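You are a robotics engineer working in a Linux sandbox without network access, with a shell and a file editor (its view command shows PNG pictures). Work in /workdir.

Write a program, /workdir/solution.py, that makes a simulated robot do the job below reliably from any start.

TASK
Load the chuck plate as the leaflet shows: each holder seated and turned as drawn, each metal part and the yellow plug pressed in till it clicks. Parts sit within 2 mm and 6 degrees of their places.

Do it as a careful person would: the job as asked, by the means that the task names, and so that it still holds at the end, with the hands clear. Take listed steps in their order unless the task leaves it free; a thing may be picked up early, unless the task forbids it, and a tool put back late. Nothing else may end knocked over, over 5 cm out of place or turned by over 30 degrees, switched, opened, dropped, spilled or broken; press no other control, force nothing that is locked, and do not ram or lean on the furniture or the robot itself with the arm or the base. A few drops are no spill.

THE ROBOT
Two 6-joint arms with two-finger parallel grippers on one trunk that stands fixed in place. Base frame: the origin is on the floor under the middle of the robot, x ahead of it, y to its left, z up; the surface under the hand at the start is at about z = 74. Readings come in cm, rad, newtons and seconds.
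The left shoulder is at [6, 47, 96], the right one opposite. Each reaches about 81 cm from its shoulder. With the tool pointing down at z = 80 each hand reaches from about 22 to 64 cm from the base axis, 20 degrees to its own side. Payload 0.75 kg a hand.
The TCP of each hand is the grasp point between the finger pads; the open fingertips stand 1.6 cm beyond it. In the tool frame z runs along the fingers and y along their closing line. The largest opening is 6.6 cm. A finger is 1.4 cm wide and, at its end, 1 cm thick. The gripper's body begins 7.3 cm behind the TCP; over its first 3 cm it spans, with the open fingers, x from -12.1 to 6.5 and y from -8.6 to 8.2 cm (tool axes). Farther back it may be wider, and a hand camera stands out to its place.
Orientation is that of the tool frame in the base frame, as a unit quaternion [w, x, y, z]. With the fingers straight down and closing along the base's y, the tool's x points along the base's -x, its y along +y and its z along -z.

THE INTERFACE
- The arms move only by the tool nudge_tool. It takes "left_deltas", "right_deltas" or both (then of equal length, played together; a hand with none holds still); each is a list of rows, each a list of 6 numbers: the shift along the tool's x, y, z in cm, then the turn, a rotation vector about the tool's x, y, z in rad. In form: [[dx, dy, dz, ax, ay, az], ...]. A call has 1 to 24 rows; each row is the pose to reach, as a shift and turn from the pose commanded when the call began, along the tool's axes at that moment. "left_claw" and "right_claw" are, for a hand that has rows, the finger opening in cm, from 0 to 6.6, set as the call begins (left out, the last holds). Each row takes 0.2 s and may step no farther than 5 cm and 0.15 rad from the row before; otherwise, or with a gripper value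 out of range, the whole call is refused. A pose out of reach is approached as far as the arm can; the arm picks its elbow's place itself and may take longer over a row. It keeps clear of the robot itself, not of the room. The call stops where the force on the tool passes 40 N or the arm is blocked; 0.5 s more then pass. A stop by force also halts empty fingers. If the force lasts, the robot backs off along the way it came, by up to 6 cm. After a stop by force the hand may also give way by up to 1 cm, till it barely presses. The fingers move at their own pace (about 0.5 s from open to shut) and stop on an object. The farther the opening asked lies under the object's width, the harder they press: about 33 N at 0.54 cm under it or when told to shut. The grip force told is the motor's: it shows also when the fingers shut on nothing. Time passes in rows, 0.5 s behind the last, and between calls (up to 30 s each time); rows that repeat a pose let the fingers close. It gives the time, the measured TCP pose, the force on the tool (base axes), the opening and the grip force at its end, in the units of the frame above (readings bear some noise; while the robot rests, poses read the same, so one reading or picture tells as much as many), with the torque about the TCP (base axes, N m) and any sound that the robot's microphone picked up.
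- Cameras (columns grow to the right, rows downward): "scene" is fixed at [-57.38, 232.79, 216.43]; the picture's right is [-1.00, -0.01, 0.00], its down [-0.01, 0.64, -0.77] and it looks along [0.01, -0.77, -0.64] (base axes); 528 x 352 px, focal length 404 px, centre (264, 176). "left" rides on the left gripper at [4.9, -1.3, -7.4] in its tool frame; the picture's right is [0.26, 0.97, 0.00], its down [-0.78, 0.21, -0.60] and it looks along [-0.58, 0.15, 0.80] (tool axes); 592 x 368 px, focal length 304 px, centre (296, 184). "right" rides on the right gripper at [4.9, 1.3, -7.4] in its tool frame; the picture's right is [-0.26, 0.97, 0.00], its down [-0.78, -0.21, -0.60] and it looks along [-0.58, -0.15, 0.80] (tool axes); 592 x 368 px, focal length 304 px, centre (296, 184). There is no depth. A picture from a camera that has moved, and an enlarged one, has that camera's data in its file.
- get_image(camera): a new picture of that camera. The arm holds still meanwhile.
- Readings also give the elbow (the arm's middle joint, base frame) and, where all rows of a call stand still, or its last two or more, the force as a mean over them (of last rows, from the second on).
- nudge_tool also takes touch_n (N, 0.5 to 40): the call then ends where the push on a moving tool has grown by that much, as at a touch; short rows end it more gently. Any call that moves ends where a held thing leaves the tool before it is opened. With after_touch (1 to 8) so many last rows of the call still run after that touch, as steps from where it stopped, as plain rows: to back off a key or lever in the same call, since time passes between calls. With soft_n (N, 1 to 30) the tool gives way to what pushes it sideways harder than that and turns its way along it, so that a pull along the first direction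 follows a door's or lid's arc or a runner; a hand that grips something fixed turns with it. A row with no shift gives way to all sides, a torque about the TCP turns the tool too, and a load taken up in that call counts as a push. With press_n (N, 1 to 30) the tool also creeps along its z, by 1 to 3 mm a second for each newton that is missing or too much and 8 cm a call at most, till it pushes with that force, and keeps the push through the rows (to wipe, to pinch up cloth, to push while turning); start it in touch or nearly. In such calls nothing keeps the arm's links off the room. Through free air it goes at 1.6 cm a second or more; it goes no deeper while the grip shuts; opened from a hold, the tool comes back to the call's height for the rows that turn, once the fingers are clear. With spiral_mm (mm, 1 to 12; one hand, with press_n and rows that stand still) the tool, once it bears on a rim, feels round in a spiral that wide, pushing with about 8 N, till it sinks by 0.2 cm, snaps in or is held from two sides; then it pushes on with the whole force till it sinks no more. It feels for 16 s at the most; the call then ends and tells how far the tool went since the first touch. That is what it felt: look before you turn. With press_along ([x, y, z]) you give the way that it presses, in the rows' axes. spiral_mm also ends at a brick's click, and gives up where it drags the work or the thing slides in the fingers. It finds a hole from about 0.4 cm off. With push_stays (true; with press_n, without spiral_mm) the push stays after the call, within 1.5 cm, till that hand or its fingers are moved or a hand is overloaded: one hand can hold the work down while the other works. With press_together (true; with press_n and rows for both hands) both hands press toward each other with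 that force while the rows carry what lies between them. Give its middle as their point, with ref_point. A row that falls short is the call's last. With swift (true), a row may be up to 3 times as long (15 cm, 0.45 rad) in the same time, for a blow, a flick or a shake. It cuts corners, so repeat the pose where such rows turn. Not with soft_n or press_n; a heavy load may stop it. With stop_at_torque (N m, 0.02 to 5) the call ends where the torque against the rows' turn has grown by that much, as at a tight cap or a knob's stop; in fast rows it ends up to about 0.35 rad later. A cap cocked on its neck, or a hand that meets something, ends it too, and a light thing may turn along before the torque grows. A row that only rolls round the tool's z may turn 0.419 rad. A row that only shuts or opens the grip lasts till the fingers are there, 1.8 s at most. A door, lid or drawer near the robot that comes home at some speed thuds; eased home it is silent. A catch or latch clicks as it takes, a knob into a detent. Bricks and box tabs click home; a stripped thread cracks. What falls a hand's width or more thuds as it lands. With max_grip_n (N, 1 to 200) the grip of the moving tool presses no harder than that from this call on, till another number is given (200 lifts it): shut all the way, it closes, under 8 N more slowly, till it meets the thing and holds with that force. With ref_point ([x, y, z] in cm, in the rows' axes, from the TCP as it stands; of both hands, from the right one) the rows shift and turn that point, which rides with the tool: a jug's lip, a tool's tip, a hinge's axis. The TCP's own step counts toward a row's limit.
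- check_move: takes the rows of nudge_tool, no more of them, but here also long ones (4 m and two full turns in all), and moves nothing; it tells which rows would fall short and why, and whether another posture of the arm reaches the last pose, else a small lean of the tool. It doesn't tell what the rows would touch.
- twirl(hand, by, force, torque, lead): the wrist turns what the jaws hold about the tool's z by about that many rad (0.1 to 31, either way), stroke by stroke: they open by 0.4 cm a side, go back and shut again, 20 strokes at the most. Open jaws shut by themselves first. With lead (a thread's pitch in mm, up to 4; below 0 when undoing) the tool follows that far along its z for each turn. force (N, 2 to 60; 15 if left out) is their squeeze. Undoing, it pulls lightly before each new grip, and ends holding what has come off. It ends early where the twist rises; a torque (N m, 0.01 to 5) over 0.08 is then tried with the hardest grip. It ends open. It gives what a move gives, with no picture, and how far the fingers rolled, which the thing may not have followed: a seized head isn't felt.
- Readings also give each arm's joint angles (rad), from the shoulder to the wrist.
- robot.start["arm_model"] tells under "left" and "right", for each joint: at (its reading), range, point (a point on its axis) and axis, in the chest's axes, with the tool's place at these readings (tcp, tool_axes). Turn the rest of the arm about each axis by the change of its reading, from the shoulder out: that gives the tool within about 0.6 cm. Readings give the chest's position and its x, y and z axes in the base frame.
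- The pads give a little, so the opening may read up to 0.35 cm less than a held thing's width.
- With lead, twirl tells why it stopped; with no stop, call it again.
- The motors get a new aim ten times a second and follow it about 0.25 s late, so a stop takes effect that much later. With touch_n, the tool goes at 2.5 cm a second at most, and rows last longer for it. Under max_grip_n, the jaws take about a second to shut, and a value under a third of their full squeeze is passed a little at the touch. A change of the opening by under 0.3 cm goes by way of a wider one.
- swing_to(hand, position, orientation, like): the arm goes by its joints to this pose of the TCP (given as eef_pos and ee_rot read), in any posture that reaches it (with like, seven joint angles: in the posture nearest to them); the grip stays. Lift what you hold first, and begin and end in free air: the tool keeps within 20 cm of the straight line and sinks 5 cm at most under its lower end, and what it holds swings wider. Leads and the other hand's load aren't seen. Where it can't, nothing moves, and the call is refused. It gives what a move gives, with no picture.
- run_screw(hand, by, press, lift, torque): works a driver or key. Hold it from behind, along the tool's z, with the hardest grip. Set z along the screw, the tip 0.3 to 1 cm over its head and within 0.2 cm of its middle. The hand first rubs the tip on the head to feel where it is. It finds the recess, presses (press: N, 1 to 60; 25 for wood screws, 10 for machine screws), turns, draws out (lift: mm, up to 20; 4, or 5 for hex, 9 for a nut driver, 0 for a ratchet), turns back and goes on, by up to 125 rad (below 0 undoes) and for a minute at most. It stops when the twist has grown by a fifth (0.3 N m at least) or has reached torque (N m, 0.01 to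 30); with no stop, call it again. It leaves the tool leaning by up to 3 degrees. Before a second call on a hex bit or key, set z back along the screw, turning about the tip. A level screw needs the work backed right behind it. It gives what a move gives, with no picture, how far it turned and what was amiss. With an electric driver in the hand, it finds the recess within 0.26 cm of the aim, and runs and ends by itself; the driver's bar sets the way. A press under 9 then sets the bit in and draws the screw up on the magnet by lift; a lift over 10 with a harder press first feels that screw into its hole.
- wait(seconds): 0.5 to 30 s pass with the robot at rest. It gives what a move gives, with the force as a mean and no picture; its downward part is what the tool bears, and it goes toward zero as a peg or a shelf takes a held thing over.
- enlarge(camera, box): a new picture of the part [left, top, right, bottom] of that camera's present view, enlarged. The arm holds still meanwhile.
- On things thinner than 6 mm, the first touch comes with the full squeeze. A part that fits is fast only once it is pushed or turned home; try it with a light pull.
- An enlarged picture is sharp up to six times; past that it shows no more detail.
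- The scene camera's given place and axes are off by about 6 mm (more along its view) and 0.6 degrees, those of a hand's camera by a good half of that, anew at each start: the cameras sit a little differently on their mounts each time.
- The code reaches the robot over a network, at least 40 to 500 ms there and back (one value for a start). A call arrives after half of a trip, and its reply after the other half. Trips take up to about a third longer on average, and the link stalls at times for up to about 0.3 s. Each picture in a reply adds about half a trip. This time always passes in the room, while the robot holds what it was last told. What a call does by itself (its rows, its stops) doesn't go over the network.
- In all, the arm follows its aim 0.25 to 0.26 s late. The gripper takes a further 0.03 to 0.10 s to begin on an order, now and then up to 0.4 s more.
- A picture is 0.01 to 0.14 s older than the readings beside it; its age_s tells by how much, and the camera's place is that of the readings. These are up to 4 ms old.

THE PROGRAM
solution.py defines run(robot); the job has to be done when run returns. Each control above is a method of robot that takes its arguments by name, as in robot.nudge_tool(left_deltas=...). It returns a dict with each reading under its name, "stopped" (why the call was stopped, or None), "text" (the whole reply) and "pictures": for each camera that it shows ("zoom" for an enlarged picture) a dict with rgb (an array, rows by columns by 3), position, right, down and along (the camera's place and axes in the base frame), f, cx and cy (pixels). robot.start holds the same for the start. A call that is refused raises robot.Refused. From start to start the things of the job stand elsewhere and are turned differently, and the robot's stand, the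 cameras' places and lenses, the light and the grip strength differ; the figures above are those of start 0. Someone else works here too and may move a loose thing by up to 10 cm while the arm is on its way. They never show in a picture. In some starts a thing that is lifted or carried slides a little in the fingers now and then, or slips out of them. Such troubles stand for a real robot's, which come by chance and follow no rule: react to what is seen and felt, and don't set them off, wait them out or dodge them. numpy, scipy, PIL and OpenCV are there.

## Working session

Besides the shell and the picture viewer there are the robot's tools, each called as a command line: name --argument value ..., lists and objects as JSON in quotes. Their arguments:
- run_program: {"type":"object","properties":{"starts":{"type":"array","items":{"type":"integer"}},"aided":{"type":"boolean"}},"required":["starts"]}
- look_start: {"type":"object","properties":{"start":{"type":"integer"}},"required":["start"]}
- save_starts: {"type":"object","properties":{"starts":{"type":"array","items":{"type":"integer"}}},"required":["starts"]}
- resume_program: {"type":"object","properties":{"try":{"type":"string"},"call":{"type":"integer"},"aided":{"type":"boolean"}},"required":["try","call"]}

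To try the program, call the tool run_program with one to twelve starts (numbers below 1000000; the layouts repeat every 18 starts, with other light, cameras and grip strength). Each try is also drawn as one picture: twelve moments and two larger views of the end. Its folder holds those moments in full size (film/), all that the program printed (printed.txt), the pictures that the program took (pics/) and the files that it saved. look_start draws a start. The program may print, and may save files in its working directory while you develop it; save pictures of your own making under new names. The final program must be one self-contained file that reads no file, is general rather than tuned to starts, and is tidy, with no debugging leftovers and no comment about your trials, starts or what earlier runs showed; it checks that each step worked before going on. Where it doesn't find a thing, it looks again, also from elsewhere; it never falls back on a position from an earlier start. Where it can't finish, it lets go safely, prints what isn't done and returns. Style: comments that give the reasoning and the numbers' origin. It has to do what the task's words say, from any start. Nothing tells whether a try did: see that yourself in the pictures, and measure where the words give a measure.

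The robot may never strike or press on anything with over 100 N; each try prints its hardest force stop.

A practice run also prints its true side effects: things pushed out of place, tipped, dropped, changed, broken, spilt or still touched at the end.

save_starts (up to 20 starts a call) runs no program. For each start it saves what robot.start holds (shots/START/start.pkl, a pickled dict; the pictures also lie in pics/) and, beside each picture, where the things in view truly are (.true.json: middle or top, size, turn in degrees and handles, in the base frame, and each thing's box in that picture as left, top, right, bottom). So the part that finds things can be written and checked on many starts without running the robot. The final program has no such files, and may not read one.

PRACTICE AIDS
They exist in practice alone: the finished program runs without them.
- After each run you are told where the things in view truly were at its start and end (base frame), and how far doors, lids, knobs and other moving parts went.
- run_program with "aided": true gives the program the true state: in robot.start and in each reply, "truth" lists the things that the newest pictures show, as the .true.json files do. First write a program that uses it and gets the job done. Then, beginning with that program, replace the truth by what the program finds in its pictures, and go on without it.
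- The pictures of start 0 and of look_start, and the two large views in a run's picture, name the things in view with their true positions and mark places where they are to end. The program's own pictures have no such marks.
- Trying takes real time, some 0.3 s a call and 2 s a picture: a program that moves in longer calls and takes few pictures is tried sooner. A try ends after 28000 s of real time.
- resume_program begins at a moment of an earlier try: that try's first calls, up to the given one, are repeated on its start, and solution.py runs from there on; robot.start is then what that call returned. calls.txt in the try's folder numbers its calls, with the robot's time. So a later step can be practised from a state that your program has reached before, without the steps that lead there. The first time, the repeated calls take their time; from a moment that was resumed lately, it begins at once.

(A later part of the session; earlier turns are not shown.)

```bash
cd /workdir; cat src/f_cell.py
```

```text
# ----------------------------------------------------------------------------------------------
# The cell: what stands where, moves that keep clear of it, and pictures tied to the board.
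# ----------------------------------------------------------------------------------------------

# In the base frame: the trunk; and what is kept out of until it has been looked at, namely the
# layer in which the tallest thing could stand and the back of the table, where leaflets stand.
TRUNK = Solids([box((-20, 17), 62, (0, 97))])
UNSEEN_LAYER = Solids([box(200, 200, (70, BOARD_HEIGHT + 11))])
UNSEEN_BACK = Solids([box((64, 200), 200, (70, BOARD_HEIGHT + 27))])
# In the board's frame: the part of the table that is searched, and the rest, which stays unseen.
FIELD_X, FIELD_Y = (-12, 37), (-50, 42)
# The table is bare for 12 cm to either side of the board; things are put down well within that.
SAFE_X, SAFE_Y = (BOARD_X[0] + 1, 45), (BOARD_Y[0] - 7, BOARD_Y[1] + 7)
UNSEEN_SIDE = Solids([box(200, (-200, FIELD_Y[0] - 2), (-5, 8)),
                      box((20, 200), (-200, FIELD_Y[0] - 2), (-5, 27))])
PARKED = np.array([0, -0.35, 1.85, 0, 1.6, 0])     # the hand high and close to its own shoulder
# With a load and a straighter elbow than this, the joints' friction reads as 40 N and stops it.
LEAST_BEND = 0.58


class Stuck(Exception):
    """A step could not be done as planned."""


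class Stopped(Stuck):
    """A move ended before its last row."""


@contextlib.contextmanager
def reported(kind=Stuck):
    """Trouble of this kind ends the block and is printed, but goes no further."""
    try:
        yield
    except kind as trouble:
        print(trouble)


def shoulder_spared(path):
    """The path with the pads in much the same places, but a shoulder that never rises."""
    def pads(q):
        return drawn_back(links(q)[6], -PAD)[:, :3, 3] / 100

    places, path = pads(path), path.copy()
    path[:, 1] = np.maximum.accumulate(path[:, 1])
    for _ in range(4):
        slopes = jacobians(path)[2] * (np.arange(6) != 1)[:, None]
        damped = inverse(slopes.swapaxes(1, 2) @ slopes + 0.05 ** 2 * np.eye(3))
        path += (slopes @ damped @ (places - pads(path))[..., None])[..., 0]
    return path[path[:, 2] > min(LEAST_BEND, path[1, 2] - 0.01, path[0, 2] - 0.03)]


def eased(count):
    return (1 - np.cos(np.arange(1, count + 1) * np.pi / count)) / 2


class Cell:
    def __init__(self, robot):
        self.robot = robot
        self.arms = [Arm(robot, side) for side in ('left', 'right')]
        self.board = Body(board_shape(), pose())
        self.leaflet = None
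        self.things = []
        self.surveyed = False
        self.lost_at = None                         # where a missing thing is to be sought first
        self.clicks = 0

    def other(self, arm):
        return self.arms[arm is self.arms[0]]

    def carrier(self, thing):
        return next((arm for arm in self.arms if arm.load is thing), None)

    def lose(self, thing, why):
        """Strikes a thing off the list, so that it will be sought anew."""
        self.things.remove(thing)
        self.lost_at, self.surveyed = thing.pose[:3, 3], False
        return Stuck(f'the {thing.kind.name} {why}')

    def listen(self, reply):
        self.clicks += 'snap' in reply['text'] or 'click' in reply['text']
        return reply

    def standing(self, but=()):
        """The bodies on the table."""
        held = [arm.load for arm in self.arms]
        return [body for body in [self.board, self.leaflet] + self.things
                if body is not None and body not in but and body not in held]

    def obstacles(self, arm, but=(), with_other_arm=True):
        found = [(TABLE, pose()), (TRUNK, arm.base)] + screens_of(self.standing(but))
        found += [(UNSEEN_SIDE, pose()) if self.surveyed else (UNSEEN_LAYER, arm.base)]
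        found += [(UNSEEN_BACK, arm.base)] * (self.leaflet is None)
        other = self.other(arm)
        if with_other_arm:
            found += other.parts()
            if other.load:
                found.append((other.load.shape.solids, other.tool @ other.in_hand))
        return found

    def room(self, arm, postures):
        """How clear the arm and its load are of everything, in each of the postures."""
        points = list(arm.skin(postures, arm.opening))
        if arm.load:
            points.append(carry(arm.tool_at(postures) @ arm.in_hand, arm.load.kind.skin))
        return gaps(np.concatenate(points, -2), self.obstacles(arm))

    # -- moving --------------------------------------------------------------------------------

    def follow(self, arm, path, pace, rest=0, **options):
        """Runs along a dense path of postures, by `pace` cm a row at most; each call eases in and out.

        Near full stretch the force reading makes much of the joints' friction, so that shoulder
        and elbow have to go slowly there, or the robot would stop.
        """
        tools = arm.tool_at(path)
        steps, turns = step_between(tools[:-1], tools[1:]), np.abs(np.diff(path, axis=0))
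        rows = np.max([norm(steps[:, :3]), 30 * norm(steps[:, 3:]), 20 * turns.max(1),
                       42 * turns[:, 1:3].max(1) / path[1:, 2]], 0) / pace
        # With little torque to spare, the shoulder rises by about 0.1 rad a second at most.
        rows = np.maximum(rows, -75 * np.diff(path[:, 1]) * (burden(path[1:], arm.weight) > 0.88))
        rows = np.r_[0, np.cumsum(rows + 1e-6)]
        calls = int(rows[-1] / (13 - rest)) + 1
        for call in range(calls):
            # Easing makes the middle rows pi/2 times as long as the mean.
            at = (call + eased(int(np.pi / 2 * rows[-1] / calls) + 2)) * rows[-1] / calls
            postures = np.column_stack([np.interp(at, rows, angles) for angles in path.T])
            reply = self.listen(arm.nudge(postures, rest * (call == calls - 1), **options))
            if arm.load and arm.opening < arm.gripped - SQUEEZE + 0.1:
                thing, arm.load = arm.load, None
                thing.pose = arm.tool @ arm.in_hand
                raise self.lose(thing, 'slipped out of the fingers')
            sagging = options.get('push') is None and (arm.tool_at(arm.aim) - arm.tool)[2, 3] > 3
            if sagging and burden(arm.posture, arm.weight) > 0.92:
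                arm.strength = max(arm.strength - 0.02, 0.9)
            if sagging or reply['stopped']:
                raise Stopped(f'the {arm.side} arm: {reply["stopped"] or "it did not rise"}')

    def waypoints(self, arm, start, goal):
        """The start, the goal, and postures through which a way between them may lead."""
        # Leaning back at the shoulder lifts the hand at any reach; the wrist keeps its aim.
        lifts = np.outer([0.12, 0.25, 0.4, 0.6], [0, -1, 0, 0, 1, 0])
        points = [start + lifts, goal + lifts]
        # A load that is too much for the shoulder is raised by the elbow or by a roll of the
        # forearm, and then folded in under or beside the forearm till the shoulder can take it.
        if burden(start, arm.weight) > arm.strength:
            folds = start + grid([0], [0], [-0.3, -0.15, 0, 0.2, 0.4], [-1.4, -0.7, 0, 0.7, 1.4],
                                 [0, 0.5, 1, 2], [0])
            points += [folds, folds - [0, 0.35, 0, 0, 0, 0]]
        low, high = arm.errors[arm.OFFSET] + [JOINTS_LOW, JOINTS_HIGH]
        low[2] = LEAST_BEND
        points = np.clip(np.vstack(points), np.min([low, start, goal], 0), np.max([high, start, goal], 0))
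        return np.vstack([start, goal, np.unique(points, axis=0)])

    def route(self, arm, goal):
        """The legs of the shortest way that is clear and asks no more of the shoulder than it can
        give.  Each leg is tested only once it is part of the best way so far.
        """
        nodes = self.waypoints(arm, arm.posture, goal)
        ends, rooms = arm.tool_at(nodes[:2])[:, :3, 3], self.room(arm, nodes[:2])

        def squeeze(postures):
            # In flight the arm may be 2 cm off its way; near the ends it is slow and true.
            away = norm(arm.tool_at(postures)[:, None, :3, 3] - ends)
            needed = np.minimum(2.5, (rooms - 0.3 * np.abs(rooms) + 0.2 * away).min(1) - 0.1)
            short = (needed - self.room(arm, postures)).clip(0)
            return np.where(short < 0.3 + 0.6 * needed.clip(0), 15 * short, np.inf)

        def overload(postures):
            excess = (burden(postures, arm.weight) - arm.strength).clip(0)
            return np.where(excess < 0.04, 200 * excess, np.inf)

        def leg(a, b):
            return np.linspace(nodes[a], nodes[b], 2 + int(12 * lengths[a, b]))

        steps = nodes - nodes[:, None]
        lengths, rising = norm(steps * [3, 3, 2.5, 1, 1, 0.8]), steps[..., 1] < -0.01
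        tight, heavy = squeeze(nodes), overload(nodes)
        costs = 1 + lengths + np.maximum.outer(tight, tight) + np.where(rising, np.maximum.outer(heavy, heavy), 0)
        tested = set()
        while len(tested) < 500:
            (_, cost, *_), before = dijkstra(costs, indices=0, return_predecessors=True)
            if np.isinf(cost):
                break
            way = [(before[1], 1)]
            while way[0][0] != 0:
                way.insert(0, (before[way[0][0]], way[0][0]))
            if tested.issuperset(way):
                NOTE('route', arm.side, cost, len(way), len(tested), 'burden', burden(nodes[:2], arm.weight))
                return [leg(a, b) for a, b in way]
            for a, b in set(way) - tested:
                costs[a, b] = (1 + lengths[a, b] + squeeze(leg(a, b)).max()
                               + (overload(leg(a, b)).max() if rising[a, b] else 0))
                tested.add((a, b))
        raise Stuck(f'no clear way for the {arm.side} arm')

    def travel(self, arm, goal, **options):
        """Goes to a posture; after a stop it tries again more slowly."""
        if np.isnan(goal).any():
            raise Stuck(f'out of the {arm.side} arm\'s reach')
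        for pace in (3.0 if arm.load else 4.0, 1.5, 0.8):
            if np.abs(goal - arm.posture).max() < 0.03 and not options:
                return
            try:
                for leg in self.route(arm, goal):
                    self.follow(arm, leg, pace, **options)
                return
            except Stopped as stop:
                NOTE('STOPPED', stop)
                trouble = stop
        raise trouble

    def glide(self, arm, *targets, pace=0.8, **options):
        """Moves the tool along straight lines.  In touch, they go on from where the last one aimed."""
        start = arm.posture if options.get('push') is None else arm.aim
        corners = [arm.tool_at(start), *targets]
        tools = np.vstack([stepped(a, np.outer(np.linspace(0, 1, 12), step_between(a, b)))
                           for a, b in zip(corners, corners[1:])])
        path = arm.posture_for(tools)
        if np.isnan(path).any() or np.abs(np.diff(path, axis=0)).max() > 0.5:
            raise Stuck(f'out of the {arm.side} arm\'s reach')
        if options.get('push') is None and burden(start, arm.weight) > arm.strength:
            path = shoulder_spared(path)
        self.follow(arm, path, pace, **options)

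    # -- looking -------------------------------------------------------------------------------

    def shoot(self, arm):
        picture = self.listen(self.robot.get_image(camera=arm.side))['pictures'][arm.side]
        return Shot(arm, picture, self.other(arm))

    def enlarge(self, arm, shot, points):
        """Adds an enlargement that holds the points, unless it would gain little."""
        whole = shot.pictures[0]
        pixels = np.clip(whole.project(carry(inverse(shot.pose), points)), 0, whole.size)
        share = max((np.ptp(pixels, axis=0) + 16) / whole.size)
        if share < 0.75:
            size = whole.size * max(share, 1 / 5)
            corner = np.clip((pixels.min(0) + pixels.max(0) - size) / 2, 0, whole.size - size)
            reply = self.robot.enlarge(camera=arm.side, box=np.r_[corner, corner + size].round().tolist())
            shot.pictures.append(Picture(reply['pictures']['zoom']))

    def board_merit(self, shot, count=160):
        """A function that rates poses of the board in the shot, from edges that show at present."""
        shape = self.board.shape
        some = shot.edges(self.board, screens_of(self.standing([self.board])))
        if len(some) < 30:
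            return None
        some = RANDOM.choice(some, count, p=shape.lengths[some] / shape.lengths[some].sum())
        return lambda poses, tolerance: shot.evidence(
            shot.edge_map(tolerance), carry(poses, shape.points[some]),
            shape.tangents[some] @ np.swapaxes(poses[:, :3, :3], 1, 2), np.zeros((1, 3))).mean((1, 2))

    def register(self, arm, shot, least=25):
        """Finds where the camera truly was, from the board's edges, and teaches that to the arm."""
        expected, prior = shot.pose, shot.covariance
        screens = screens_of(self.standing([self.board]))
        for widening in (0, 2, 12):
            shot.pose = expected
            merit = self.board_merit(shot) if widening else True
            if merit is None:
                break
            if widening:
                shot.pose = home_in(lambda cameras, tolerance: merit(expected @ inverse(cameras), tolerance),
                                    expected, widening * prior)
            elif np.trace(prior[3:, 3:]) > (0.8 * DEG) ** 2:
                continue                            # too unsure for the fit's reach of 5 pixels
            fit([shot], [self.board], {shot: prior * (1 + widening)}, screens)
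            NOTE('reg', arm.side, widening, self.board.found / self.board.seen, self.board.seen, step_between(expected, shot.pose))
            if self.board.found > max(0.6 * self.board.seen, least):
                # The shapes' own small errors set a floor under what one picture can tell.
                arm.learn(shot.pose, shot.measured + doubt(0.03, 0.06))
                shot.covariance = shot.covariance + doubt(0.01, 0.02)
                if not self.other(arm).taught:
                    self.other(arm).guess = arm.base
                return True
        shot.pose, shot.covariance = expected, prior
        return False

    def refit(self, body, shots, spread, widenings=(4, 25)):
        """Draws a body onto its edges near where it was last seen; tells whether they are there.

        Where the fit is right, 0.7 to 1 of the edges in sight are found.
        """
        before, others, best = body.pose, self.standing([body]), (0.6, None)
        for widening in (0, *widenings):
            if widening:
                merit = Search(shots, others).merit(body.shape, before)
                body.pose = home_in(merit, before, widening * spread)
            fit(shots, [body], {body: spread * max(widening, 1)}, screens_of(others))
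            NOTE('refit', body.kind.name, widening, body.found / body.seen, body.seen, step_between(before, body.pose))
            # A wider search has to do clearly better, since it has more chances of a false match.
            share = body.found / body.seen - 0.05 * bool(widening)
            if share > best[0] and body.found > (12 if widening else 6):
                best = share, body.pose
            if best[0] > 0.75:
                break
        body.pose = before if best[1] is None else best[1]
        return best[1] is not None

    def find_load(self, arm, shot):
        """Finds anew how the load sits in the hand."""
        load, pads = arm.load, drawn_back(shot.pose @ inverse(arm.eye), -PAD)
        # Between flat pads a thing can slide and swivel, but hardly move in any other way.
        spread = doubt([0.2, 0.1, 0.2], [0.8, 2.5, 0.8], pads[:3, :3])
        swivels = pads @ pose(axes=about(EY, np.arange(-90, 91, 6) * DEG)) @ inverse(pads)
        load.pose = shot.pose @ arm.held
        if not self.refit(load, [shot], spread):
            search, guesses = Search([shot], self.standing()), swivels @ load.pose
            load.pose = max(guesses, key=lambda T: search.merit(load.shape, T)(T[None], 5)[0])
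            if not self.refit(load, [shot], spread):
                return False
        arm.held = inverse(shot.pose) @ load.pose
        return True

    def look(self, arm, focus=None):
        """A shot whose camera is tied to the board."""
        shot = self.shoot(arm)
        if focus is not None:
            self.enlarge(arm, shot, focus)
        if arm.load:
            shot.saw_load = self.find_load(arm, shot)
            shot.fingers.append((arm.load.shape.solids, arm.held))
            shot.maps = {}
        self.register(arm, shot)
        if arm.load:
            arm.load.pose = shot.pose @ arm.held
        return shot

    def viewpoint(self, arm, points, distances, earlier, steepness=(45, 88)):
        """A clear posture from which the camera sees most of the points, and from another side
        than the earlier shots did; or None.
        """
        count, lens = 6000, Picture(self.robot.start['pictures'][arm.side])
        aims = points[RANDOM.integers(len(points), size=count)] / 2 + points.mean(0) / 2
        sights = about(EZ, RANDOM.uniform(-np.pi, np.pi, count)) @ about(
            EY, np.pi / 2 + RANDOM.uniform(*steepness, count) * DEG)
        # The aim lies in the upper half of the picture, which the fingers leave free.
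        axes = (sights @ about(EZ, RANDOM.uniform(-np.pi, np.pi, count))
                @ about(EX, -RANDOM.uniform(5, 22, count) * DEG))
        cameras = pose(aims - sights[:, :, 2] * RANDOM.uniform(*distances, (count, 1)), axes)
        postures = arm.posture_for(cameras @ inverse(arm.eye))
        usable = (arm.leeway(postures) > 0.1) & (postures[:, 2] > 0.65)
        cameras, postures = cameras[usable], postures[usable]

        seen = carry(inverse(cameras), points)
        fingers = [(FINGER_SOLIDS, inverse(arm.eye) @ T) for T in finger_frames(arm.opening)]
        worth = (lens.holds(lens.project(seen), 15) & (seen[..., 2] > 5)
                 & (first_met(np.zeros(3), seen.reshape(-1, 3), fingers, 0.3) >= 1).reshape(seen.shape[:2]))
        worth = worth * np.minimum(1, np.mean(distances) / norm(seen)) ** 2
        screens = screens_of(self.standing())
        for shot in earlier:
            eye = shot.pose[:3, 3]
            saw = shot.covers(points, screens, 15) & (norm(points - eye) < 1.3 * max(distances))
            likeness = (unit(cameras[:, None, :3, 3] - points) * unit(eye - points)).sum(-1)
            worth = worth * np.where(saw, 0.6 * np.minimum(np.arccos(likeness.clip(-1, 1)), 1), 1)
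        thrift = 1 / (1 + 0.08 * norm(postures - arm.posture))
        screens += self.other(arm).parts()
        best = 0, None
        for k in np.argsort(-worth.sum(1) * thrift)[:400]:
            if worth[k].sum() * thrift[k] <= 1.03 * best[0]:
                break
            merit = thrift[k] * worth[k] @ (first_met(cameras[k, :3, 3], points, screens) >= 1)
            if merit > best[0] and self.room(arm, postures[k]) > 2.5:
                best = merit, postures[k]
        return best[1]

    # -- the first looks -----------------------------------------------------------------------

    def find_board(self):
        """Looks down on the table from several places until the board has been found."""
        shape = self.board.shape
        for arm, y in zip(self.arms * 3, (10, -10, 25, -25, 0, -40)):
            self.travel(self.other(arm), PARKED)
            tool = pose([27, y, 110 - BOARD_HEIGHT], about(EY, np.pi + 5 * DEG))
            self.travel(arm, arm.posture_for(tool))
            shot, base = self.shoot(arm), arm.guess
            # The board is tried at every cm and every 3 degrees; the tolerance of 5 pixels takes
            # up these steps and the camera's tilt.
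            some = shape.showing(np.array([-3.0, 0, 45]))
            some = RANDOM.choice(some, 200, p=shape.lengths[some] / shape.lengths[some].sum())
            shifts = np.array(list(itertools.product(np.arange(25, 56.0), np.arange(-35, 36.0), [0])))
            guesses = []
            for axes in about(EZ, np.arange(0, 360, 3) * DEG):
                merits = shot.evidence(shot.edge_map(5), shape.points[some] @ axes.T,
                                       shape.tangents[some] @ axes.T, shifts).mean(0)
                guesses.append((merits.max(), pose(shifts[merits.argmax()], axes)))
            for _, guess in sorted(guesses, key=lambda pair: -pair[0])[:4]:
                arm.guess = inverse(guess) @ base
                shot.pose, shot.covariance = arm.camera()
                shot.others = []
                if self.register(arm, shot, least=150):
                    return shot
            arm.guess = base
        raise Stuck('the board with the chuck plate was not found')

    def survey(self, points, shots, arms, distances=(28, 42), **options):
        """Adds a shot for each of the arms listed, each to show most that is new of the points."""
        for arm in arms:
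            self.travel(self.other(arm), PARKED)
            posture = self.viewpoint(arm, points, distances, shots, **options)
            if posture is not None:
                self.travel(arm, posture)
                shots.append(self.look(arm, points))

    def nearer_arm(self, place):
        return min(self.arms, key=lambda arm: norm(arm.mount()[:3, 3] - place))
```

```bash
cd /workdir; cat src/g_plan.py
```

```text
# ----------------------------------------------------------------------------------------------
# Planning.  One grasp has to suit both the place where a thing is taken and that where it is put.
# If none does, because the thing lies on its side or on the other arm's half of the table, it is
# set down on the way and gripped anew.  What lies too far off for a sound grasp is first dragged
# nearer, or else moved a short way with a makeshift one.
# ----------------------------------------------------------------------------------------------

BACK_OFF, LIFT = 6.0, 6.0   # the open hand comes and goes along its fingers, a load straight up
LEG = 4.0                   # the cost of one leg; a lean of 40 degrees costs 1
BARRED = 12.0               # the cost of a grasp that has no room at all
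REGULAR, MAKESHIFT, DRAG, HELD = range(4)           # a grasp's uses; HELD is that of a load in hand

Leg = collections.namedtuple('Leg', 'arm grasp width use site last')


def opening_for(width):
    return np.minimum(OPEN, width + 2.2)


def within(points, x, y):
    """Whether each set of points lies wholly between the limits."""
    return ((points[..., :2] > [x[0], y[0]]) & (points[..., :2] < [x[1], y[1]])).all((-1, -2))


def clear_of_board(points):
    """The points raised to the plate's top, so that the board they stand on counts as no obstacle."""
    return np.maximum(points, [-np.inf, -np.inf, 1.55])


def drag_sites(thing, standing):
    """Poses to which a thing can be dragged in a straight line, if it rests on a flat face."""
    floor = carry(thing.pose, thing.shape.corners)[:, 2].min()
    on_board = floor > TABLE_Z / 2
    if floor > 0.5 or np.abs(thing.pose[2, :3]).max() < 0.99 or thing.kind is HOLDER and thing.pose[2, 2] > 0.5:
        return np.zeros((0, 4, 4))
    steps = grid(np.arange(-12, 7, 1.5), np.arange(-24, 25, 3), [0], [0], [0], np.arange(-90, 91, 15) * DEG)
    limits = (BOARD_X, BOARD_Y) if on_board else (SAFE_X, SAFE_Y)
    steps = steps[within(carry(stepped(thing.pose, steps), thing.shape.corners), *limits)]
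    for share in np.linspace(0, 1, 13):
        points = carry(stepped(thing.pose, share * steps), thing.kind.skin)
        room = gaps(clear_of_board(points) if on_board else points, screens_of(standing), 1.0)
        # It may touch something at first, but then has to draw away from it.
        first = room.min(initial=1) if share == 0 else first
        steps = steps[room > min(first - 0.2 + 1.5 * share, 0.7)]
    return stepped(thing.pose, steps)


def stopovers(thing, standing):
    """Poses on the board in which a thing could be set down, and what speaks against each."""
    kind, obstacles = thing.kind, screens_of(standing)
    spots = grid(*(np.arange(low + 3, high - 2, 3) for low, high in (BOARD_X, BOARD_Y)), [0])
    spots = spots[gaps(spots[:, None] + np.outer([3.1, 4.5, 7], EZ), obstacles) > 2.9]
    # A holder would topple off its spigot, so it lies down, or goes into the rack or a chuck.
    spins = yaws(360, 30 if kind is PLUG else 20)
    # Of two like sides, the one that is now higher stays up.
    tips = about(EX, np.copysign(np.pi / 2, thing.pose[2, 1])), about(EY, np.copysign(np.pi / 2, -thing.pose[2, 0]))
    turns = np.vstack([spins @ tip for tip in tips if kind is not PLUG] + [spins] * (kind is not HOLDER))
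    rises = -(kind.shape.corners @ turns[:, 2].T).min(0)
    sites = pose(spots[:, None] + np.outer(rises, EZ), turns).reshape(-1, 4, 4)
    points = carry(sites, kind.skin[::3])
    sites = sites[within(points, BOARD_X, BOARD_Y) & (gaps(clear_of_board(points), obstacles, 1.5) >= 1.5)]
    if kind is not HOLDER:
        return sites, np.full(len(sites), 0.5)
    holes = np.vstack([pose(hole + 0.56 * EZ, spins) for hole in RACK_HOLES]
                      + [pose(top + SEATS[HOLDER] * EZ, yaws(360, 90)) for top in CHUCKS.values()])
    holes = holes[gaps(carry(holes, kind.skin), obstacles[1:]) > 1.0]
    return np.vstack([sites, holes]), np.r_[np.full(len(sites), 0.5), np.zeros(len(holes))]


def stations(tools, whence=None):
    """Poses that the hand passes on its way to and from each of the tool's poses: empty along its
    fingers, and with its load from above, or dragging it from `whence`.
    """
    empty = drawn_back(tools[:, None], BACK_OFF * np.array([0, 0.5, 0.25, 1]))
    if whence is None:
        return np.hstack([empty, raised(tools[:, None], LIFT * np.array([0.5, 1]))])
    shares = np.arange(1, 6)[:, None] / 6
    return np.hstack([empty, stepped(tools[:, None], shares * step_between(tools, whence)[:, None])])


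def strain(arm, tools, weights, lifting=True):
    """The cost of a tool's poses for their lean, and for the arm's limits of reach and strength."""
    postures = arm.posture_for(tools)
    spare, costs = arm.leeway(postures), np.full(len(tools), np.inf)
    some = spare > 0
    postures, lean = postures[some], np.arccos(np.clip(-tools[some, 2, 2], -1, 1))
    weights, lifting = (np.broadcast_to(each, len(tools))[some] for each in (weights, lifting))
    burdens = burden(postures, weights)
    heavy = np.clip(1 + (burdens - arm.strength) / 0.04, 0, 1)
    # What is too heavy for the shoulder has to be raised by the elbow, which needs bend to
    # spare, and be folded in by the wrist, which has to relieve the shoulder enough.
    folded = postures * [1, 1, 1, 0, 0, 1] + [0, 0, -0.15, 0.8, JOINTS_HIGH[4], 0]
    lift = 0.5 * heavy + 60 * (burden(folded, weights) - arm.strength + 0.01).clip(0)
    # The more burden and the straighter the elbow, the more force the joints' friction feigns.
    # The robot begins to stop for it where this ratio is about 1.1.
    feigned = np.exp((burdens / np.sqrt(postures[:, 2]) - 1.08) / 0.08)
    costs[some] = ((lean / (40 * DEG)) ** 2 + 2 * np.exp(-spare[some] / 0.12) + 0.5 * heavy + feigned
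                   + 10 * (burdens - arm.strength).clip(0) + lifting * lift)
    return costs


class Plan:
    """The cheapest way to bring a thing to one of the goals: its `cost`, and its `legs`.

    A table holds the cost of each grasp of each arm at each site: the start, the goals, the
    stopovers.  It begins with reach and lean alone; the slow test for clearance is added to the
    most promising entries until the best way passes through none but tested ones.
    """

    def __init__(self, cell, thing, goals, banned=(), direct=False):
        self.arms, self.thing, self.kind = cell.arms, thing, thing.kind
        self.goals, self.banned = goals, banned
        self.obstacles = [cell.obstacles(arm, [thing], with_other_arm=False) for arm in cell.arms]
        self.sites, self.ends, self.drags = np.array([thing.pose, *goals]), 1 + len(goals), 0
        self.risks, self.known = np.zeros(self.ends), {}
        # A goal is barred while another thing is in it or over it.
        others = cell.standing([thing, cell.board])
        loose = screens_of(others)
        self.corners = np.vstack([carry(body.pose, body.shape.corners) for body in others or [cell.board]])
        for height in (0, 3, 6):
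            self.risks[1:][gaps(carry(raised(goals, height), self.kind.skin), loose) < -0.25] = np.inf
        self.grasps, self.widths = self.kind.grasps, self.kind.widths
        self.uses = np.full(len(self.grasps), REGULAR)
        self.drawbacks = 0.3 * (self.widths > 5.5)              # the open hand is barely wider
        self.carrier = cell.carrier(thing)
        if self.carrier:
            self.add_grasps(HELD, self.carrier.gripped, inverse(self.carrier.in_hand)[None], [0])
        self.solve()
        if self.cost > 2.5 * LEG and not direct:
            if not self.carrier and self.easiest_start() > 0.75 * LEG:
                sites = drag_sites(thing, cell.standing([thing]))
                self.add_sites(sites, np.full(len(sites), 0.5))
                self.drags, uses = len(sites), [MAKESHIFT] + [DRAG] * (len(sites) > 0)
                for use, number, face in itertools.product(uses, (0, 1), self.kind.faces):
                    self.add_grasps(use, face[1], *self.makeshifts(use, number, *face))
            self.add_sites(*stopovers(thing, cell.standing([thing])))
            self.solve()

    def add_sites(self, sites, risks):
        self.sites, self.risks = np.vstack([self.sites, sites]), np.r_[self.risks, risks]

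    def add_grasps(self, use, width, grasps, drawbacks):
        self.grasps, self.drawbacks = np.vstack([self.grasps, grasps]), np.r_[self.drawbacks, drawbacks]
        self.uses, self.widths = np.r_[self.uses, [use] * len(grasps)], np.r_[self.widths, [width] * len(grasps)]

    def crowding(self, number, tools, widths, at_goal=False):
        """The cost of an arm's grasps for what is near the hand; `tools` lists each one's stations."""
        arm, obstacles = self.arms[number], self.obstacles[number]
        postures = arm.posture_for(tools)
        usable = (arm.leeway(postures).min(1) > -0.05) & (np.ptp(postures, axis=1).max(1) < 0.9)
        for other, T in self.banned:
            usable &= (other is not arm) | (norm(step_between(tools[:, 0], T) * [1, 1, 1, 3, 3, 3]) > 1.5)
        costs = np.full(len(tools), np.inf)
        loose = [obstacle for obstacle in obstacles if obstacle[0] in LOOSE_SOLIDS]
        for width in np.unique(widths[usable]):
            some = usable & (widths == width)
            fingers, rest = arm.skin(postures[some], opening_for(width))
            # A corner may reach in between the points of the palm's skin.
            pokes = gaps(carry(inverse(tools[some]), self.corners), [(PALM_SOLIDS, pose())])
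            # The fingers may come within millimetres of what is fixed, or what they fit a part to.
            costs[some] = BARRED * (np.exp(-np.minimum(gaps(rest, obstacles), pokes).min(1) / 0.55)
                                    + np.exp(-gaps(fingers, [] if at_goal else loose).min(1) / 0.28)
                                    + np.exp(-gaps(fingers, obstacles).min(1) / 0.11))
        return costs

    def easiest_start(self):
        columns = np.argsort(self.costs[0])[:40]
        self.test(0 * columns, columns)
        return self.costs[0, columns].min()

    def makeshifts(self, use, number, axis, width, low, high):
        """Grasps for a thing that is hard to get at: anywhere on a pair of faces, and up to 28
        degrees askew.  They are sampled ever more narrowly round the best samples so far.
        """
        arm, thing, weight = self.arms[number], self.thing, self.kind.weight * (use != DRAG)
        hand = np.vstack([PALM_SKIN] + [carry(T, FINGER_SKIN) for T in finger_frames(opening_for(width))])
        upward = thing.pose[2, :3] - axis * (axis @ thing.pose[2, :3])
        # The pads' place on the faces, the skew, the lean about the closing line, and the side.
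        samples, scales, tried = RANDOM.uniform(-1, 1, (6000, 7)), np.array([3, 3, 3, 3, 3, 1, 0]), []
        for spread in (0.12, 0.08, 0.04, 0.02, 0):
            places = low + (high - low) * (samples[:, :3] + 1) / 2
            skews = np.insert(28 * DEG * samples[:, 3:5] / norm(samples[:, 3:5]).clip(1)[:, None], 1, 0, 1)
            axes = (turn(np.cross(EY, axis) * np.pi / 2) @ about(EZ, np.pi * (samples[:, 6] > 0))
                    @ about(EY, 1.1 * np.pi * samples[:, 5]) @ turn(skews))
            grasps = drawn_back(pose(places, axes), PAD)
            # A load swivels if its weight hangs beside the pads' line, as it does at 15 N cm.  And
            # it may slide down by half a cm, which pads near its upper edge cannot afford.
            twists = weight * norm(np.cross(places - thing.kind.centre, axis))
            depths = ((np.abs(np.where(upward > 0, high, low) - places) + RIM) / (np.abs(upward) + 1e-4)).min(1)
            drawbacks = (1 + (norm(skews) / (15 * DEG)) ** 2 + (twists / 5) ** 2
                         + (use != DRAG) * (0.5 + 4 * np.exp((RIM - depths) / 0.5)))
            tools = thing.pose @ grasps
            costs = strain(arm, tools, weight) + drawbacks + 1000 * (tools[:, 2, 2] > 0)
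            some = np.argsort(costs)[:min(250, (costs < 1000).sum())]
            grazing = BARRED * np.exp(-gaps(carry(grasps[some], hand), [(thing.shape.solids, pose())]) / 0.12)
            costs = costs[some] + grazing + self.crowding(number, stations(tools[some])[:, :2], np.full(len(some), width))
            tried.append((costs, grasps[some], drawbacks[some] + grazing))
            if not len(some):
                break
            best = samples[some[np.argsort(costs)[:20]]]
            samples = (RANDOM.choice(best, 300) + RANDOM.normal(0, spread, (300, 7)) * scales).clip(-1, 1)
        # Which one suits the other end of a leg is not known yet, so unlike ones are picked.
        (costs, grasps, drawbacks), picked = map(np.concatenate, zip(*tried)), []
        while len(picked) < 8 and costs.min(initial=np.inf) < 3 * BARRED:
            picked.append(costs.argmin())
            costs[norm(step_between(grasps, grasps[picked[-1]]) * [1, 1, 1, 5, 5, 5]) < 1] = np.inf
        return grasps[picked], drawbacks[picked]

    def test(self, sites, columns):
        """Adds their crowding to entries of the table.  Like poses of the tool are tested once."""
        fresh = ~self.tested[sites, columns] & np.isfinite(self.costs[sites, columns])
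        self.tested[sites, columns] = True
        numbers, grasps = np.divmod(columns, len(self.grasps))
        cases = np.c_[numbers, (sites > 0) & (sites < self.ends), self.uses[grasps] == DRAG]
        for number, at_goal, dragging in np.unique(cases[fresh], axis=0):
            some = fresh & (cases == (number, at_goal, dragging)).all(1)
            chosen, widths = self.grasps[grasps[some]], self.widths[grasps[some]]
            tools = stations(self.sites[sites[some]] @ chosen, self.sites[0] @ chosen if dragging else None)
            keys = [(number, dragging, width, *T.round(2).flat) for T, width in zip(tools[:, 0], widths)]
            new = list({key: k for k, key in enumerate(keys) if key not in self.known}.values())
            if new:
                costs = self.crowding(number, tools[new], widths[new], at_goal)
                self.known.update(zip([keys[k] for k in new], np.where(costs < BARRED, costs, np.inf)))
            self.costs[sites[some], columns[some]] += [self.known[key] for key in keys]

    def tabulate(self):
        """A row for each site; the columns are the grasps of one arm, then those of the other."""
        tools, count = self.sites[:, None] @ self.grasps, len(self.grasps)
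        # Ruling out at once what would put the palm through the table saves most of the work.
        floor = (self.kind.shape.corners @ self.sites[:, 2, :3].T).min(0) + self.sites[:, 2, 3]
        lowest = (tools[..., 2, :] @ np.c_[np.vstack(PALM), np.ones(8 * len(PALM))].T).min(-1)
        usable = (tools[..., 2, 2] < 0) & (lowest > np.minimum(floor, 0)[:, None] - 0.2)
        usable[1:self.ends, np.isin(self.uses, (MAKESHIFT, DRAG))] = False
        usable[self.ends + self.drags:, self.uses == DRAG] = False
        costs = np.full((2, *usable.shape), np.inf, np.float32)
        rows, columns = np.nonzero(usable)
        for arm, table in zip(self.arms, costs):
            table[usable] = strain(arm, tools[usable], self.kind.weight * (self.uses[columns] != DRAG),
                                   (rows == 0) | (rows >= self.ends))
        # The poorer a grasp, the less far the thing should be moved and turned with it.
        moves = np.c_[0.06 * norm((self.sites - self.sites[0])[:, :3, 3]), 1 - self.sites[:, 2, :3] @ self.sites[0, 2, :3]]
        costs += self.risks[:, None] + self.drawbacks + np.outer(moves.sum(1), self.uses != REGULAR)
        self.costs, self.tested = np.hstack(costs), np.zeros((len(self.sites), 2 * count), bool)
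        if self.carrier:
            self.costs[0], self.tested[0] = np.inf, True
            self.costs[0, (1 + self.arms.index(self.carrier)) * count - 1] = 0

    def solve(self):
        self.tabulate()
        self.cost, self.legs, rows = np.inf, [], np.arange(len(self.sites))
        for batch in range(40, 2000, 20):
            # The least costs from the start to each site and grasp, and from each to a goal.
            to_site = np.where(rows == 0, 0, np.inf).astype(np.float32)
            from_site = np.where((rows > 0) & (rows < self.ends), 0, np.inf).astype(np.float32)
            for _ in range(4):
                to_grasp = (to_site[:, None] + self.costs).min(0) + LEG
                from_grasp = (from_site[:, None] + self.costs).min(0) + LEG
                to_site = np.minimum(to_site, (to_grasp + self.costs).min(1))
                from_site = np.minimum(from_site, (from_grasp + self.costs).min(1))
            if np.isinf(from_site[0]):
                return
            site, legs, entries = 0, [], []
            while from_site[site] > 0:
                column = (from_grasp + self.costs[site]).argmin()
                entries.append((site, column))
                site = (from_site + self.costs[:, column]).argmin()
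                entries.append((site, column))
                number, k = divmod(column, len(self.grasps))
                legs.append(Leg(self.arms[number], self.grasps[k], self.widths[k], self.uses[k],
                                self.sites[site], site < self.ends))
            if all(self.tested[entry] for entry in entries):
                self.cost, self.legs = from_site[0], legs
                return
            through = self.costs + np.minimum(to_site[:, None] + from_grasp, from_site[:, None] + to_grasp)
            through[self.tested] = np.inf
            through[:self.ends] -= LEG              # a flaw at an end rules out most ways at once
            through[tuple(zip(*entries))] -= 100
            self.test(*np.divmod(np.argsort(through, None)[:batch], through.shape[1]))


LOOSE_SOLIDS = [kind.shape.solids for kind in KINDS]
```

```bash
cd /workdir; cat src/h_job.py
```

```text
# ----------------------------------------------------------------------------------------------
# The job.
# ----------------------------------------------------------------------------------------------

class Goal:
    """A place that the leaflet shows filled, and all the poses in which a thing fills it."""

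    def __init__(self, kind, chuck, quarter_turns=0):
        self.kind, self.chuck = kind, chuck
        seat = pose(CHUCKS[chuck], about(EZ, quarter_turns * np.pi / 2))
        if kind in SEATS:
            self.holder, self.pose = None, raised(seat, SEATS[kind])
        else:
            self.holder = next(goal for goal in HOLDER_GOALS if goal.chuck == chuck)
            self.pose = in_holder(kind, self.holder.pose)
        self.poses = self.pose @ pose(axes=yaws(360, 30 if kind is PLUG else 180))

    def holds(self, thing):
        """Whether the thing looks to be here.  A single look can be 5 mm off along its line of
        sight; that the thing is truly home has to be felt and heard as it goes in.
        """
        shift, angle = difference(self.pose, thing.pose)
        if self.kind is PLUG:
            angle = np.arccos(min(thing.pose[2, 2], 1))
        return thing.kind is self.kind and shift < 0.7 and angle < 8 * DEG


# The leaflet's steps: the holders, with the one in chuck 2 across the others; the parts; the plug.
HOLDER_GOALS = [Goal(HOLDER, 1), Goal(HOLDER, 2, quarter_turns=1), Goal(HOLDER, 4)]
STEPS = [HOLDER_GOALS, [Goal(SLIT_BLOCK, 1), Goal(COMB, 2), Goal(PUNCH, 4)], [Goal(PLUG, 3)]]


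# A part can land on a holder's cheeks, 1.16 cm short of its seat; nothing else stops that low.
LAST_EDGE = 0.9


def mouth_of(kind, site):
    """How high over a site a thing enters its bore or slot; 0 if it is just set down there."""
    in_bore = site[2, 2] > 0.99 and norm((BORES - site[:3, 3])[:, :2]).min() < 0.3
    return in_bore * (kind.foot - SEATS[kind] if kind in SEATS else SLOT_RIM - SLOT_FLOOR)


def entered(thing, sites):
    """Whether a thing with a catch is in at a site already, and has only to be pushed home."""
    steps = step_between(sites, thing.pose)
    return (thing.kind is not HOLDER) & (norm(steps[..., :3]) < 1.3) & (norm(steps[..., 3:]) < 16 * DEG)


def lies(site):
    return abs(site[2, 2]) < 0.5


def has_slid(arm, leg):
    """Whether the load sits so far from the leg's grasp that the hand may lack room at its site."""
    shift, angle = difference(inverse(leg.grasp), arm.in_hand)
    return shift > 0.5 or angle > 6 * DEG


def between_pads(kind, T, width):
    """A thing's pose in the tool's frame, once the pads have squared and centred it."""
    axis, _, low, high = max((face for face in kind.faces if face[1] == width),
                             key=lambda face: abs(T[1, :3] @ face[0]))
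    axis = T[:3, :3] @ axis
    T = pose(PAD * EZ, turn(np.cross(axis, EY) * np.sign(axis[1]))) @ pose(-PAD * EZ) @ T
    return pose(-carry(T, (low + high) / 2) * EY) @ T


class Job:
    def __init__(self, robot):
        self.cell = Cell(robot)
        self.reached = set()                        # the goals at which a thing has gone home
        self.fitted = {}                            # for those that still hold one, that thing
        self.banned = []                            # grasps that failed, each with its arm
        self.setbacks = collections.Counter()       # for each kind
        self.taken_at = None                        # the tool's pose at the last grip

    # -- knowing where things are --------------------------------------------------------------

    def missing(self):
        kinds = [thing.kind for thing in self.cell.things]
        return [kind for kind in KINDS for _ in range(kind.count - kinds.count(kind))]

    def note_fitted(self):
        """A thing that is home sits more exactly than any look can tell."""
        self.fitted = {goal: thing for goal in self.reached for thing in self.cell.things
                       if goal.holds(thing)}
        for goal, thing in self.fitted.items():
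            thing.pose = goal.pose

    def confirm(self, shots):
        """Strikes off each thing whose place the shots show plainly, but without it."""
        cell = self.cell
        for thing in cell.standing([cell.board, cell.leaflet]):
            before, loose = thing.pose, thing not in self.fitted.values()
            if cell.refit(thing, shots, doubt(0.15, 1), widenings=(9,) * loose):
                if len(shots) == 1 and difference(before, thing.pose)[0] < 0.5:
                    thing.pose = before             # a glance is no better than what was known
            elif thing.seen > 25 and thing.found < 0.45 * thing.seen:
                print(cell.lose(thing, 'is no longer where it was'))
        self.note_fitted()

    def search(self, shots, middle, reach):
        """Surveys the field within `reach` of `middle`, and looks there for all that is missing."""
        cell, spots = self.cell, grid(np.arange(*FIELD_X), np.arange(*FIELD_Y), [0])
        spots = spots[norm((spots - middle)[:, :2]) < reach]
        whole = reach > 50
        arms = np.repeat(cell.arms, 6) if whole else [cell.nearer_arm(middle)] * 4
        cell.survey(spots[(spots % (4 if whole else 2) == 0).all(1)] + 2 * EZ, shots, arms)
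        self.confirm(shots)
        search = Search(shots, cell.standing())
        if cell.leaflet is None:
            cell.leaflet = search.leaflet(leaflet_shape())
            search = Search(shots, cell.standing())
        found = search.things(self.missing(), spots)
        cell.things += found
        NOTE('found', [(b.kind.name, b.pose[:3, 3].round(1), round(b.pose[2, 2], 2)) for b in found])
        for thing in found:
            if thing.kind is SLIT_BLOCK:
                self.tell_ends(thing, shots)

    def tell_ends(self, block, shots):
        """The slit block's outline is the same upside down, so its slits have to be seen."""
        cell, close_ups = self.cell, []
        for _ in range(5):
            screens = screens_of(cell.standing([block]))
            upper, lower = sum(slit_marks(shot, block.pose, screens) for shot in shots + close_ups)
            NOTE('slits', upper * 1e4, lower * 1e4)
            # A fair view of the slits gives 0.0005 or more, and a plain half a twentieth of that.
            if max(upper, lower) > 2e-4 + 5 * min(upper, lower):
                break
            cell.survey(slit_faces(block.pose)[:, :, ::6, ::8].reshape(-1, 3), close_ups,
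                        [cell.nearer_arm(block.pose[:3, 3])], (18, 30), steepness=(25, 80))
        if lower > upper:
            block.pose = block.pose @ pose(axes=about(EX, np.pi))

    def take_stock(self, shots=()):
        """Finds what is missing: first round where a thing was lost, then all over, twice."""
        cell, shots = self.cell, list(shots)
        for reach in (15, 100, 100):
            if (self.missing() or cell.leaflet is None) and (reach > 50 or cell.lost_at is not None):
                self.search(shots, np.zeros(3) if reach > 50 else cell.lost_at, reach)
        cell.lost_at, cell.surveyed = None, True

    # -- taking and placing --------------------------------------------------------------------

    def sight(self, arm, thing):
        cell = self.cell
        shot = cell.look(arm)
        found = cell.refit(thing, [shot], doubt(0.15, 1))
        SAW('sight', shot, cell.standing())
        if not found:
            raise cell.lose(thing, 'is not where it was')
        return shot

    def withdraw(self, arm, width):
        """Takes all force off the arm, opens the hand and draws it back."""
        arm.load = None
        arm.nudge(np.array([arm.posture] * 2), push=np.zeros(3))
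        arm.nudge(arm.aim[None], 3, claw=opening_for(width), push=np.zeros(3))
        self.cell.glide(arm, drawn_back(arm.tool, BACK_OFF))

    def take(self, thing, leg):
        cell, arm, planned = self.cell, leg.arm, thing.pose
        cell.travel(cell.other(arm), PARKED)
        cell.travel(arm, arm.posture_for(drawn_back(planned @ leg.grasp, BACK_OFF)),
                    claw=opening_for(leg.width))
        self.confirm([self.sight(arm, thing)])
        shift, angle = difference(planned, thing.pose)
        if not cell.surveyed or shift > 0.8 or angle > 10 * DEG:
            raise Stuck(f'things have moved near the {thing.kind.name}')
        try:
            cell.glide(arm, drawn_back(thing.pose @ leg.grasp, 2.5))
            self.sight(arm, thing)
            for _ in range(2):
                cell.glide(arm, thing.pose @ leg.grasp)
                NOTE('tool err', step_between(pose(), inverse(thing.pose @ leg.grasp) @ arm.tool))
                if norm(step_between(thing.pose @ leg.grasp, arm.tool)[:3]) < 0.25:
                    break
            # That squeezes as hard as shutting would, but cannot shoot a slipping thing away.
            arm.nudge(arm.aim[None], 4, claw=leg.width - SQUEEZE, push=np.zeros(3))
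            # The pads give by 0.35 cm at most, and a skew grasp reads wider.
            if not -0.45 < arm.opening - leg.width < 0.9:
                raise cell.lose(thing, 'was not gripped')
        except Stuck:
            self.banned.append((arm, planned @ leg.grasp))
            self.withdraw(arm, leg.width)
            raise
        arm.gripped, self.taken_at = leg.width, arm.tool
        arm.held = inverse(arm.eye) @ between_pads(thing.kind, inverse(arm.tool) @ thing.pose, leg.width)

    def carry_to(self, arm, *poses, **options):
        self.cell.glide(arm, *(poses @ inverse(arm.in_hand)), **options)

    def line_up(self, arm, leg, height):
        """Corrects by sight till the load's lower end is within a millimetre or so of its aim,
        which is at a height over the leg's site.
        """
        at, tip = raised(leg.site, height), pose(-arm.load.kind.foot * EZ)
        for _ in range(3):
            self.carry_to(arm, at)
            shot = self.check_hold(arm, leg)
            error = step_between(at @ tip, arm.load.pose @ tip)
            NOTE('hover err', error, shot.saw_load)
            if norm(error[:2]) < 0.13 and abs(error[2]) < 0.4 and norm(error[3:]) < 2 * DEG:
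                break
        SAW('hover', shot, [arm.load] + self.cell.standing())

    def check_hold(self, arm, leg):
        shot = self.cell.look(arm)
        if has_slid(arm, leg):
            raise Stuck(f'the {arm.load.kind.name} has slid in the fingers')
        if leg.use == MAKESHIFT and not shot.saw_load:
            raise Stuck(f'the {arm.load.kind.name} cannot be made out in the hand')
        return shot

    def sink(self, arm, site, most):
        """Lowers the load in short steps.

        The soft arm strays by a millimetre or two as it sinks, and a part has less play than that
        between the holder's cheeks.  So each step is aimed off by what the readings tell, and a
        load that lands on an edge is rubbed round lightly till it drops in.  Only once it is past
        all edges is it pushed, harder each time that it sinks no more, to a click or `most` N.
        """
        cell, clicks = self.cell, self.cell.clicks
        error, lead, push, rubs = (arm.tool @ arm.in_hand - site)[:3, 3], np.zeros(3), 0, 0
        reach = site[:3, 3] - drawn_back(arm.tool, HAND)[:3, 3]
        while push <= most and rubs < 5 and not (cell.clicks > clicks and error[2] < 0.25):
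            rubbing = push > 0 and error[2] > LAST_EDGE
            asides = lead + (0.1 + 0.08 * rubs) * (site[:3, :3] @ np.c_[EY, EX, -EY, -EX, 0 * EX]).T
            asides = asides if rubbing else lead[None]
            # Steering is left to the wrist, whose friction is the least.
            aims = stepped(raised(site, max(error[2] - (0.2 if rubbing else 0.5), 0)),
                           np.c_[asides, np.cross(reach, asides) / (reach @ reach)])
            self.carry_to(arm, *aims, push=-push * EZ, pace=0.15 if rubbing else 0.25)
            before, error = error, (arm.tool @ arm.in_hand - site)[:3, 3]
            NOTE('sink', push, step_between(site, arm.tool @ arm.in_hand), lead)
            stalled = error[2] > before[2] - 0.15
            if error[2] > LAST_EDGE:
                lead = np.clip(lead - 0.6 * error * [1, 1, 0], -0.4, 0.4)
                push, rubs = 3 * stalled, rubs + stalled
            else:
                lead, push = np.zeros(3), push + 4 * stalled

    def lay(self, arm, tool):
        """Lowers the hand gently towards a pose of the tool till the load rests, however it hangs."""
        cell, heights = self.cell, [np.inf, np.inf, LIFT]
        cell.travel(arm, arm.posture_for(raised(tool, LIFT)))
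        SAW('lay', cell.look(arm), [arm.load] + cell.standing())
        while -1 < heights[-1] < heights[-3] - 0.4:
            cell.glide(arm, raised(tool, heights[-1] - 0.8), push=-3 * EZ)
            heights.append((arm.tool - tool)[2, 3])
        NOTE('laid', np.array(heights[2:]))
        arm.load.pose = arm.tool @ arm.in_hand

    def place(self, arm, leg):
        """Brings the load onto or into a site; tells whether its catch clicked, if it has one."""
        cell, thing, site, clicks = self.cell, arm.load, leg.site, self.cell.clicks
        if lies(site):
            self.lay(arm, site @ leg.grasp)
            return True
        mouth, in_it = mouth_of(thing.kind, site), entered(thing, site)
        clicking = mouth > 0 and thing.kind is not HOLDER
        if not in_it:
            cell.travel(arm, arm.posture_for(raised(site, mouth + 2.8) @ inverse(arm.in_hand)))
            self.check_hold(arm, leg)
        for attempt in range(4):
            height = (thing.pose - site)[2, 3]
            # Every other try goes on from where the last one ended, with what a look has told.
            if height > mouth + 0.3 or attempt % 2 == 0 and height > 0.3 and not in_it:
                self.line_up(arm, leg, mouth + 0.7)
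            with reported(Stopped):
                self.sink(arm, site, 28 if clicking else 8)             # the catches take about 12 N
            shot, in_it = cell.look(arm), False
            SAW('in', shot, [arm.load] + cell.standing())
            NOTE('placed', cell.clicks > clicks, step_between(site, thing.pose))
            home = not clicking or cell.clicks > clicks
            if (thing.pose - site)[2, 3] < (0.3 if mouth and not clicking else 0.6) and (home or attempt):
                return home
        raise Stuck(f'the {thing.kind.name} would not go into its place')

    def release(self, arm, thing):
        self.withdraw(arm, arm.gripped)
        self.sight(arm, thing)
        NOTE('RESTS', thing.pose[:3, 3], thing.pose[2, :3])

    def put_down(self, arm):
        """Gets rid of the load: on a free place if it can, else where it was taken."""
        thing, sites = arm.load, stopovers(arm.load, self.cell.standing())[0]
        for _ in range(3):
            for leg in Plan(self.cell, thing, sites, direct=True).legs:
                sites = sites[norm((sites - leg.site)[:, :3, 3]) > 5]
                with reported():
                    self.place(arm, leg)
                    self.release(arm, thing)
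            if not arm.load:
                return
        self.lay(arm, self.taken_at)
        self.release(arm, thing)

    # -- the order of things -------------------------------------------------------------------

    def plan(self, thing, goals, direct=False):
        sites = np.vstack([goal.poses for goal in goals])
        if entered(thing, sites).any():
            sites = sites[entered(thing, sites)]
        return Plan(self.cell, thing, sites, self.banned, direct)

    def with_room_made(self, plan):
        """The plan; or one that first takes a neighbour away, if that makes it much easier."""
        cell, thing = self.cell, plan.thing
        for other in list(cell.things) if plan.cost > 7 * LEG else ():
            if 0 < norm((other.pose - thing.pose)[:3, 3]) < 14 and other not in self.fitted.values():
                cell.things.remove(other)
                eased = Plan(cell, thing, plan.goals, self.banned)
                cell.things.append(other)
                NOTE('eased', plan.cost, eased.cost, other.kind.name)
                if eased.cost < plan.cost - 2.5 * LEG:
                    sites = stopovers(other, cell.standing([other]))[0]
                    aside = Plan(cell, other, sites[norm((sites - thing.pose)[:, :3, 3]) > 20], self.banned)
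                    if aside.legs:
                        return aside
        return plan

    def next_plan(self):
        """A plan for a thing of the leaflet's earliest step that can still be worked on; or None."""
        for step in STEPS:
            goals = [goal for goal in step if goal not in self.fitted and self.setbacks[goal.kind] < 9
                     and (goal.holder is None or goal.holder in self.fitted)]
            things = [thing for thing in self.cell.things if thing not in self.fitted.values()
                      and any(goal.kind is thing.kind for goal in goals)]
            plans = {(thing, goal): self.plan(thing, [goal], direct=True)
                     for thing in things for goal in goals if goal.kind is thing.kind}
            if step is HOLDER_GOALS and plans:
                # The holders are alike, so they are dealt out as suits the arms best, and those
                # that are easy to get go first, which makes room for the others.
                deal = min((list(zip(things, order)) for order in itertools.permutations(goals)),
                           key=lambda pairs: sum(min(plans[pair].cost, 14) for pair in pairs))
                plan = min((plans[pair] for pair in deal), key=lambda plan: plan.cost)
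                if plan.cost < 2.5 * LEG:
                    return plan
                things.sort(key=lambda thing: thing.pose[0, 3])
            elif plans:
                # Each part that is fitted stands in the way of the next, so the hardest goes first.
                things = [thing for thing, _ in sorted(plans, key=lambda pair: -plans[pair].cost)]
            for thing in things:
                plan = self.with_room_made(self.plan(thing, [goal for goal in goals if goal.kind is thing.kind]))
                if plan.legs:
                    return plan

    def deliver(self, arm, plan):
        """Carries the load to the end of the plan's first leg; tells whether it went home there."""
        cell, thing, leg = self.cell, plan.thing, plan.legs[0]
        if not (leg.last and entered(thing, leg.site)):
            cell.glide(arm, raised(arm.tool, LIFT))
            shot = cell.look(arm)
            SAW('lift', shot, [thing] + cell.standing())
            NOTE('in hand', shot.saw_load, arm.opening, step_between(inverse(leg.grasp), arm.in_hand))
        for _ in range(4):
            if has_slid(arm, leg):
                replan = Plan(cell, thing, plan.goals, self.banned)
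                legs = replan.legs
                PLANNED(replan)
                if not legs and not lies(leg.site):
                    raise Stuck(f'the {thing.kind.name} sits too badly in the hand')
                leg = legs[0] if legs else leg
            with reported():
                return self.place(arm, leg)
            if not arm.load:
                break
        raise Stuck(f'the {thing.kind.name} has not reached its place')

    def carry_out(self, plan):
        """Does a plan's first leg.  What follows is planned anew from how the thing then lies."""
        thing, leg = plan.thing, plan.legs[0]
        arm, home = leg.arm, False
        ends = [(arm, thing.pose @ leg.grasp), (arm, leg.site @ leg.grasp)]
        self.reached = {goal for goal in self.reached if goal in self.fitted or goal.kind is not thing.kind}
        self.take(thing, leg)
        if leg.use == DRAG:
            with reported():
                self.cell.glide(arm, leg.site @ leg.grasp, push=np.zeros(3))
                home = True
            thing.pose = arm.tool @ inverse(leg.grasp)
        else:
            try:
                arm.load = thing
                home = self.deliver(arm, plan)
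            except Stuck:
                self.banned += ends if arm.load else []
                raise
        self.reached |= {goal for step in STEPS for goal in step if home and goal.holds(thing)}
        self.release(arm, thing)
        if not home:
            self.banned.append(ends[1])
            raise Stuck(f'the {thing.kind.name} has not gone home')

    def inspect(self):
        """Looks over the plate with both hands; tells whether all that was fitted still sits."""
        cell, shots, count = self.cell, [], len(self.fitted)
        if count:
            cell.survey(np.vstack([carry(thing.pose, thing.shape.points[::12])
                                   for thing in self.fitted.values()]), shots, cell.arms, (22, 34),
                        steepness=(35, 70))
            self.confirm(shots)
        return len(self.fitted) == count

    def work(self):
        cell = self.cell
        self.take_stock([cell.find_board()])
        CHECKPOINT(self)
        for _ in range(45):
            plan = None
            try:
                for arm in cell.arms:
                    if arm.load:
                        self.put_down(arm)
                if not cell.surveyed:
                    self.take_stock()
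                self.note_fitted()
                plan = self.next_plan()
                if plan:
                    PLANNED(plan)
                    self.carry_out(plan)
                    CHECKPOINT(self)
                elif self.inspect():
                    return
            except Stuck as trouble:
                print(trouble)
                NOTE('TROUBLE', trouble)
                self.setbacks[plan and plan.thing.kind] += 1

    def finish(self):
        """Lets go of any load, takes the hands out of the way and tells what is not done."""
        for arm in self.cell.arms:
            if arm.load:
                with reported():
                    self.put_down(arm)
            with reported():
                self.cell.travel(arm, PARKED)
        undone = [f'the {goal.kind.name} at chuck {goal.chuck}' for step in STEPS for goal in step if goal not in self.fitted]
        print('Not done: ' + ', '.join(undone) if undone else 'The chuck plate is loaded.')


def run(robot):
    job = Job(robot)
    with reported():
        job.work()
    job.finish()
```

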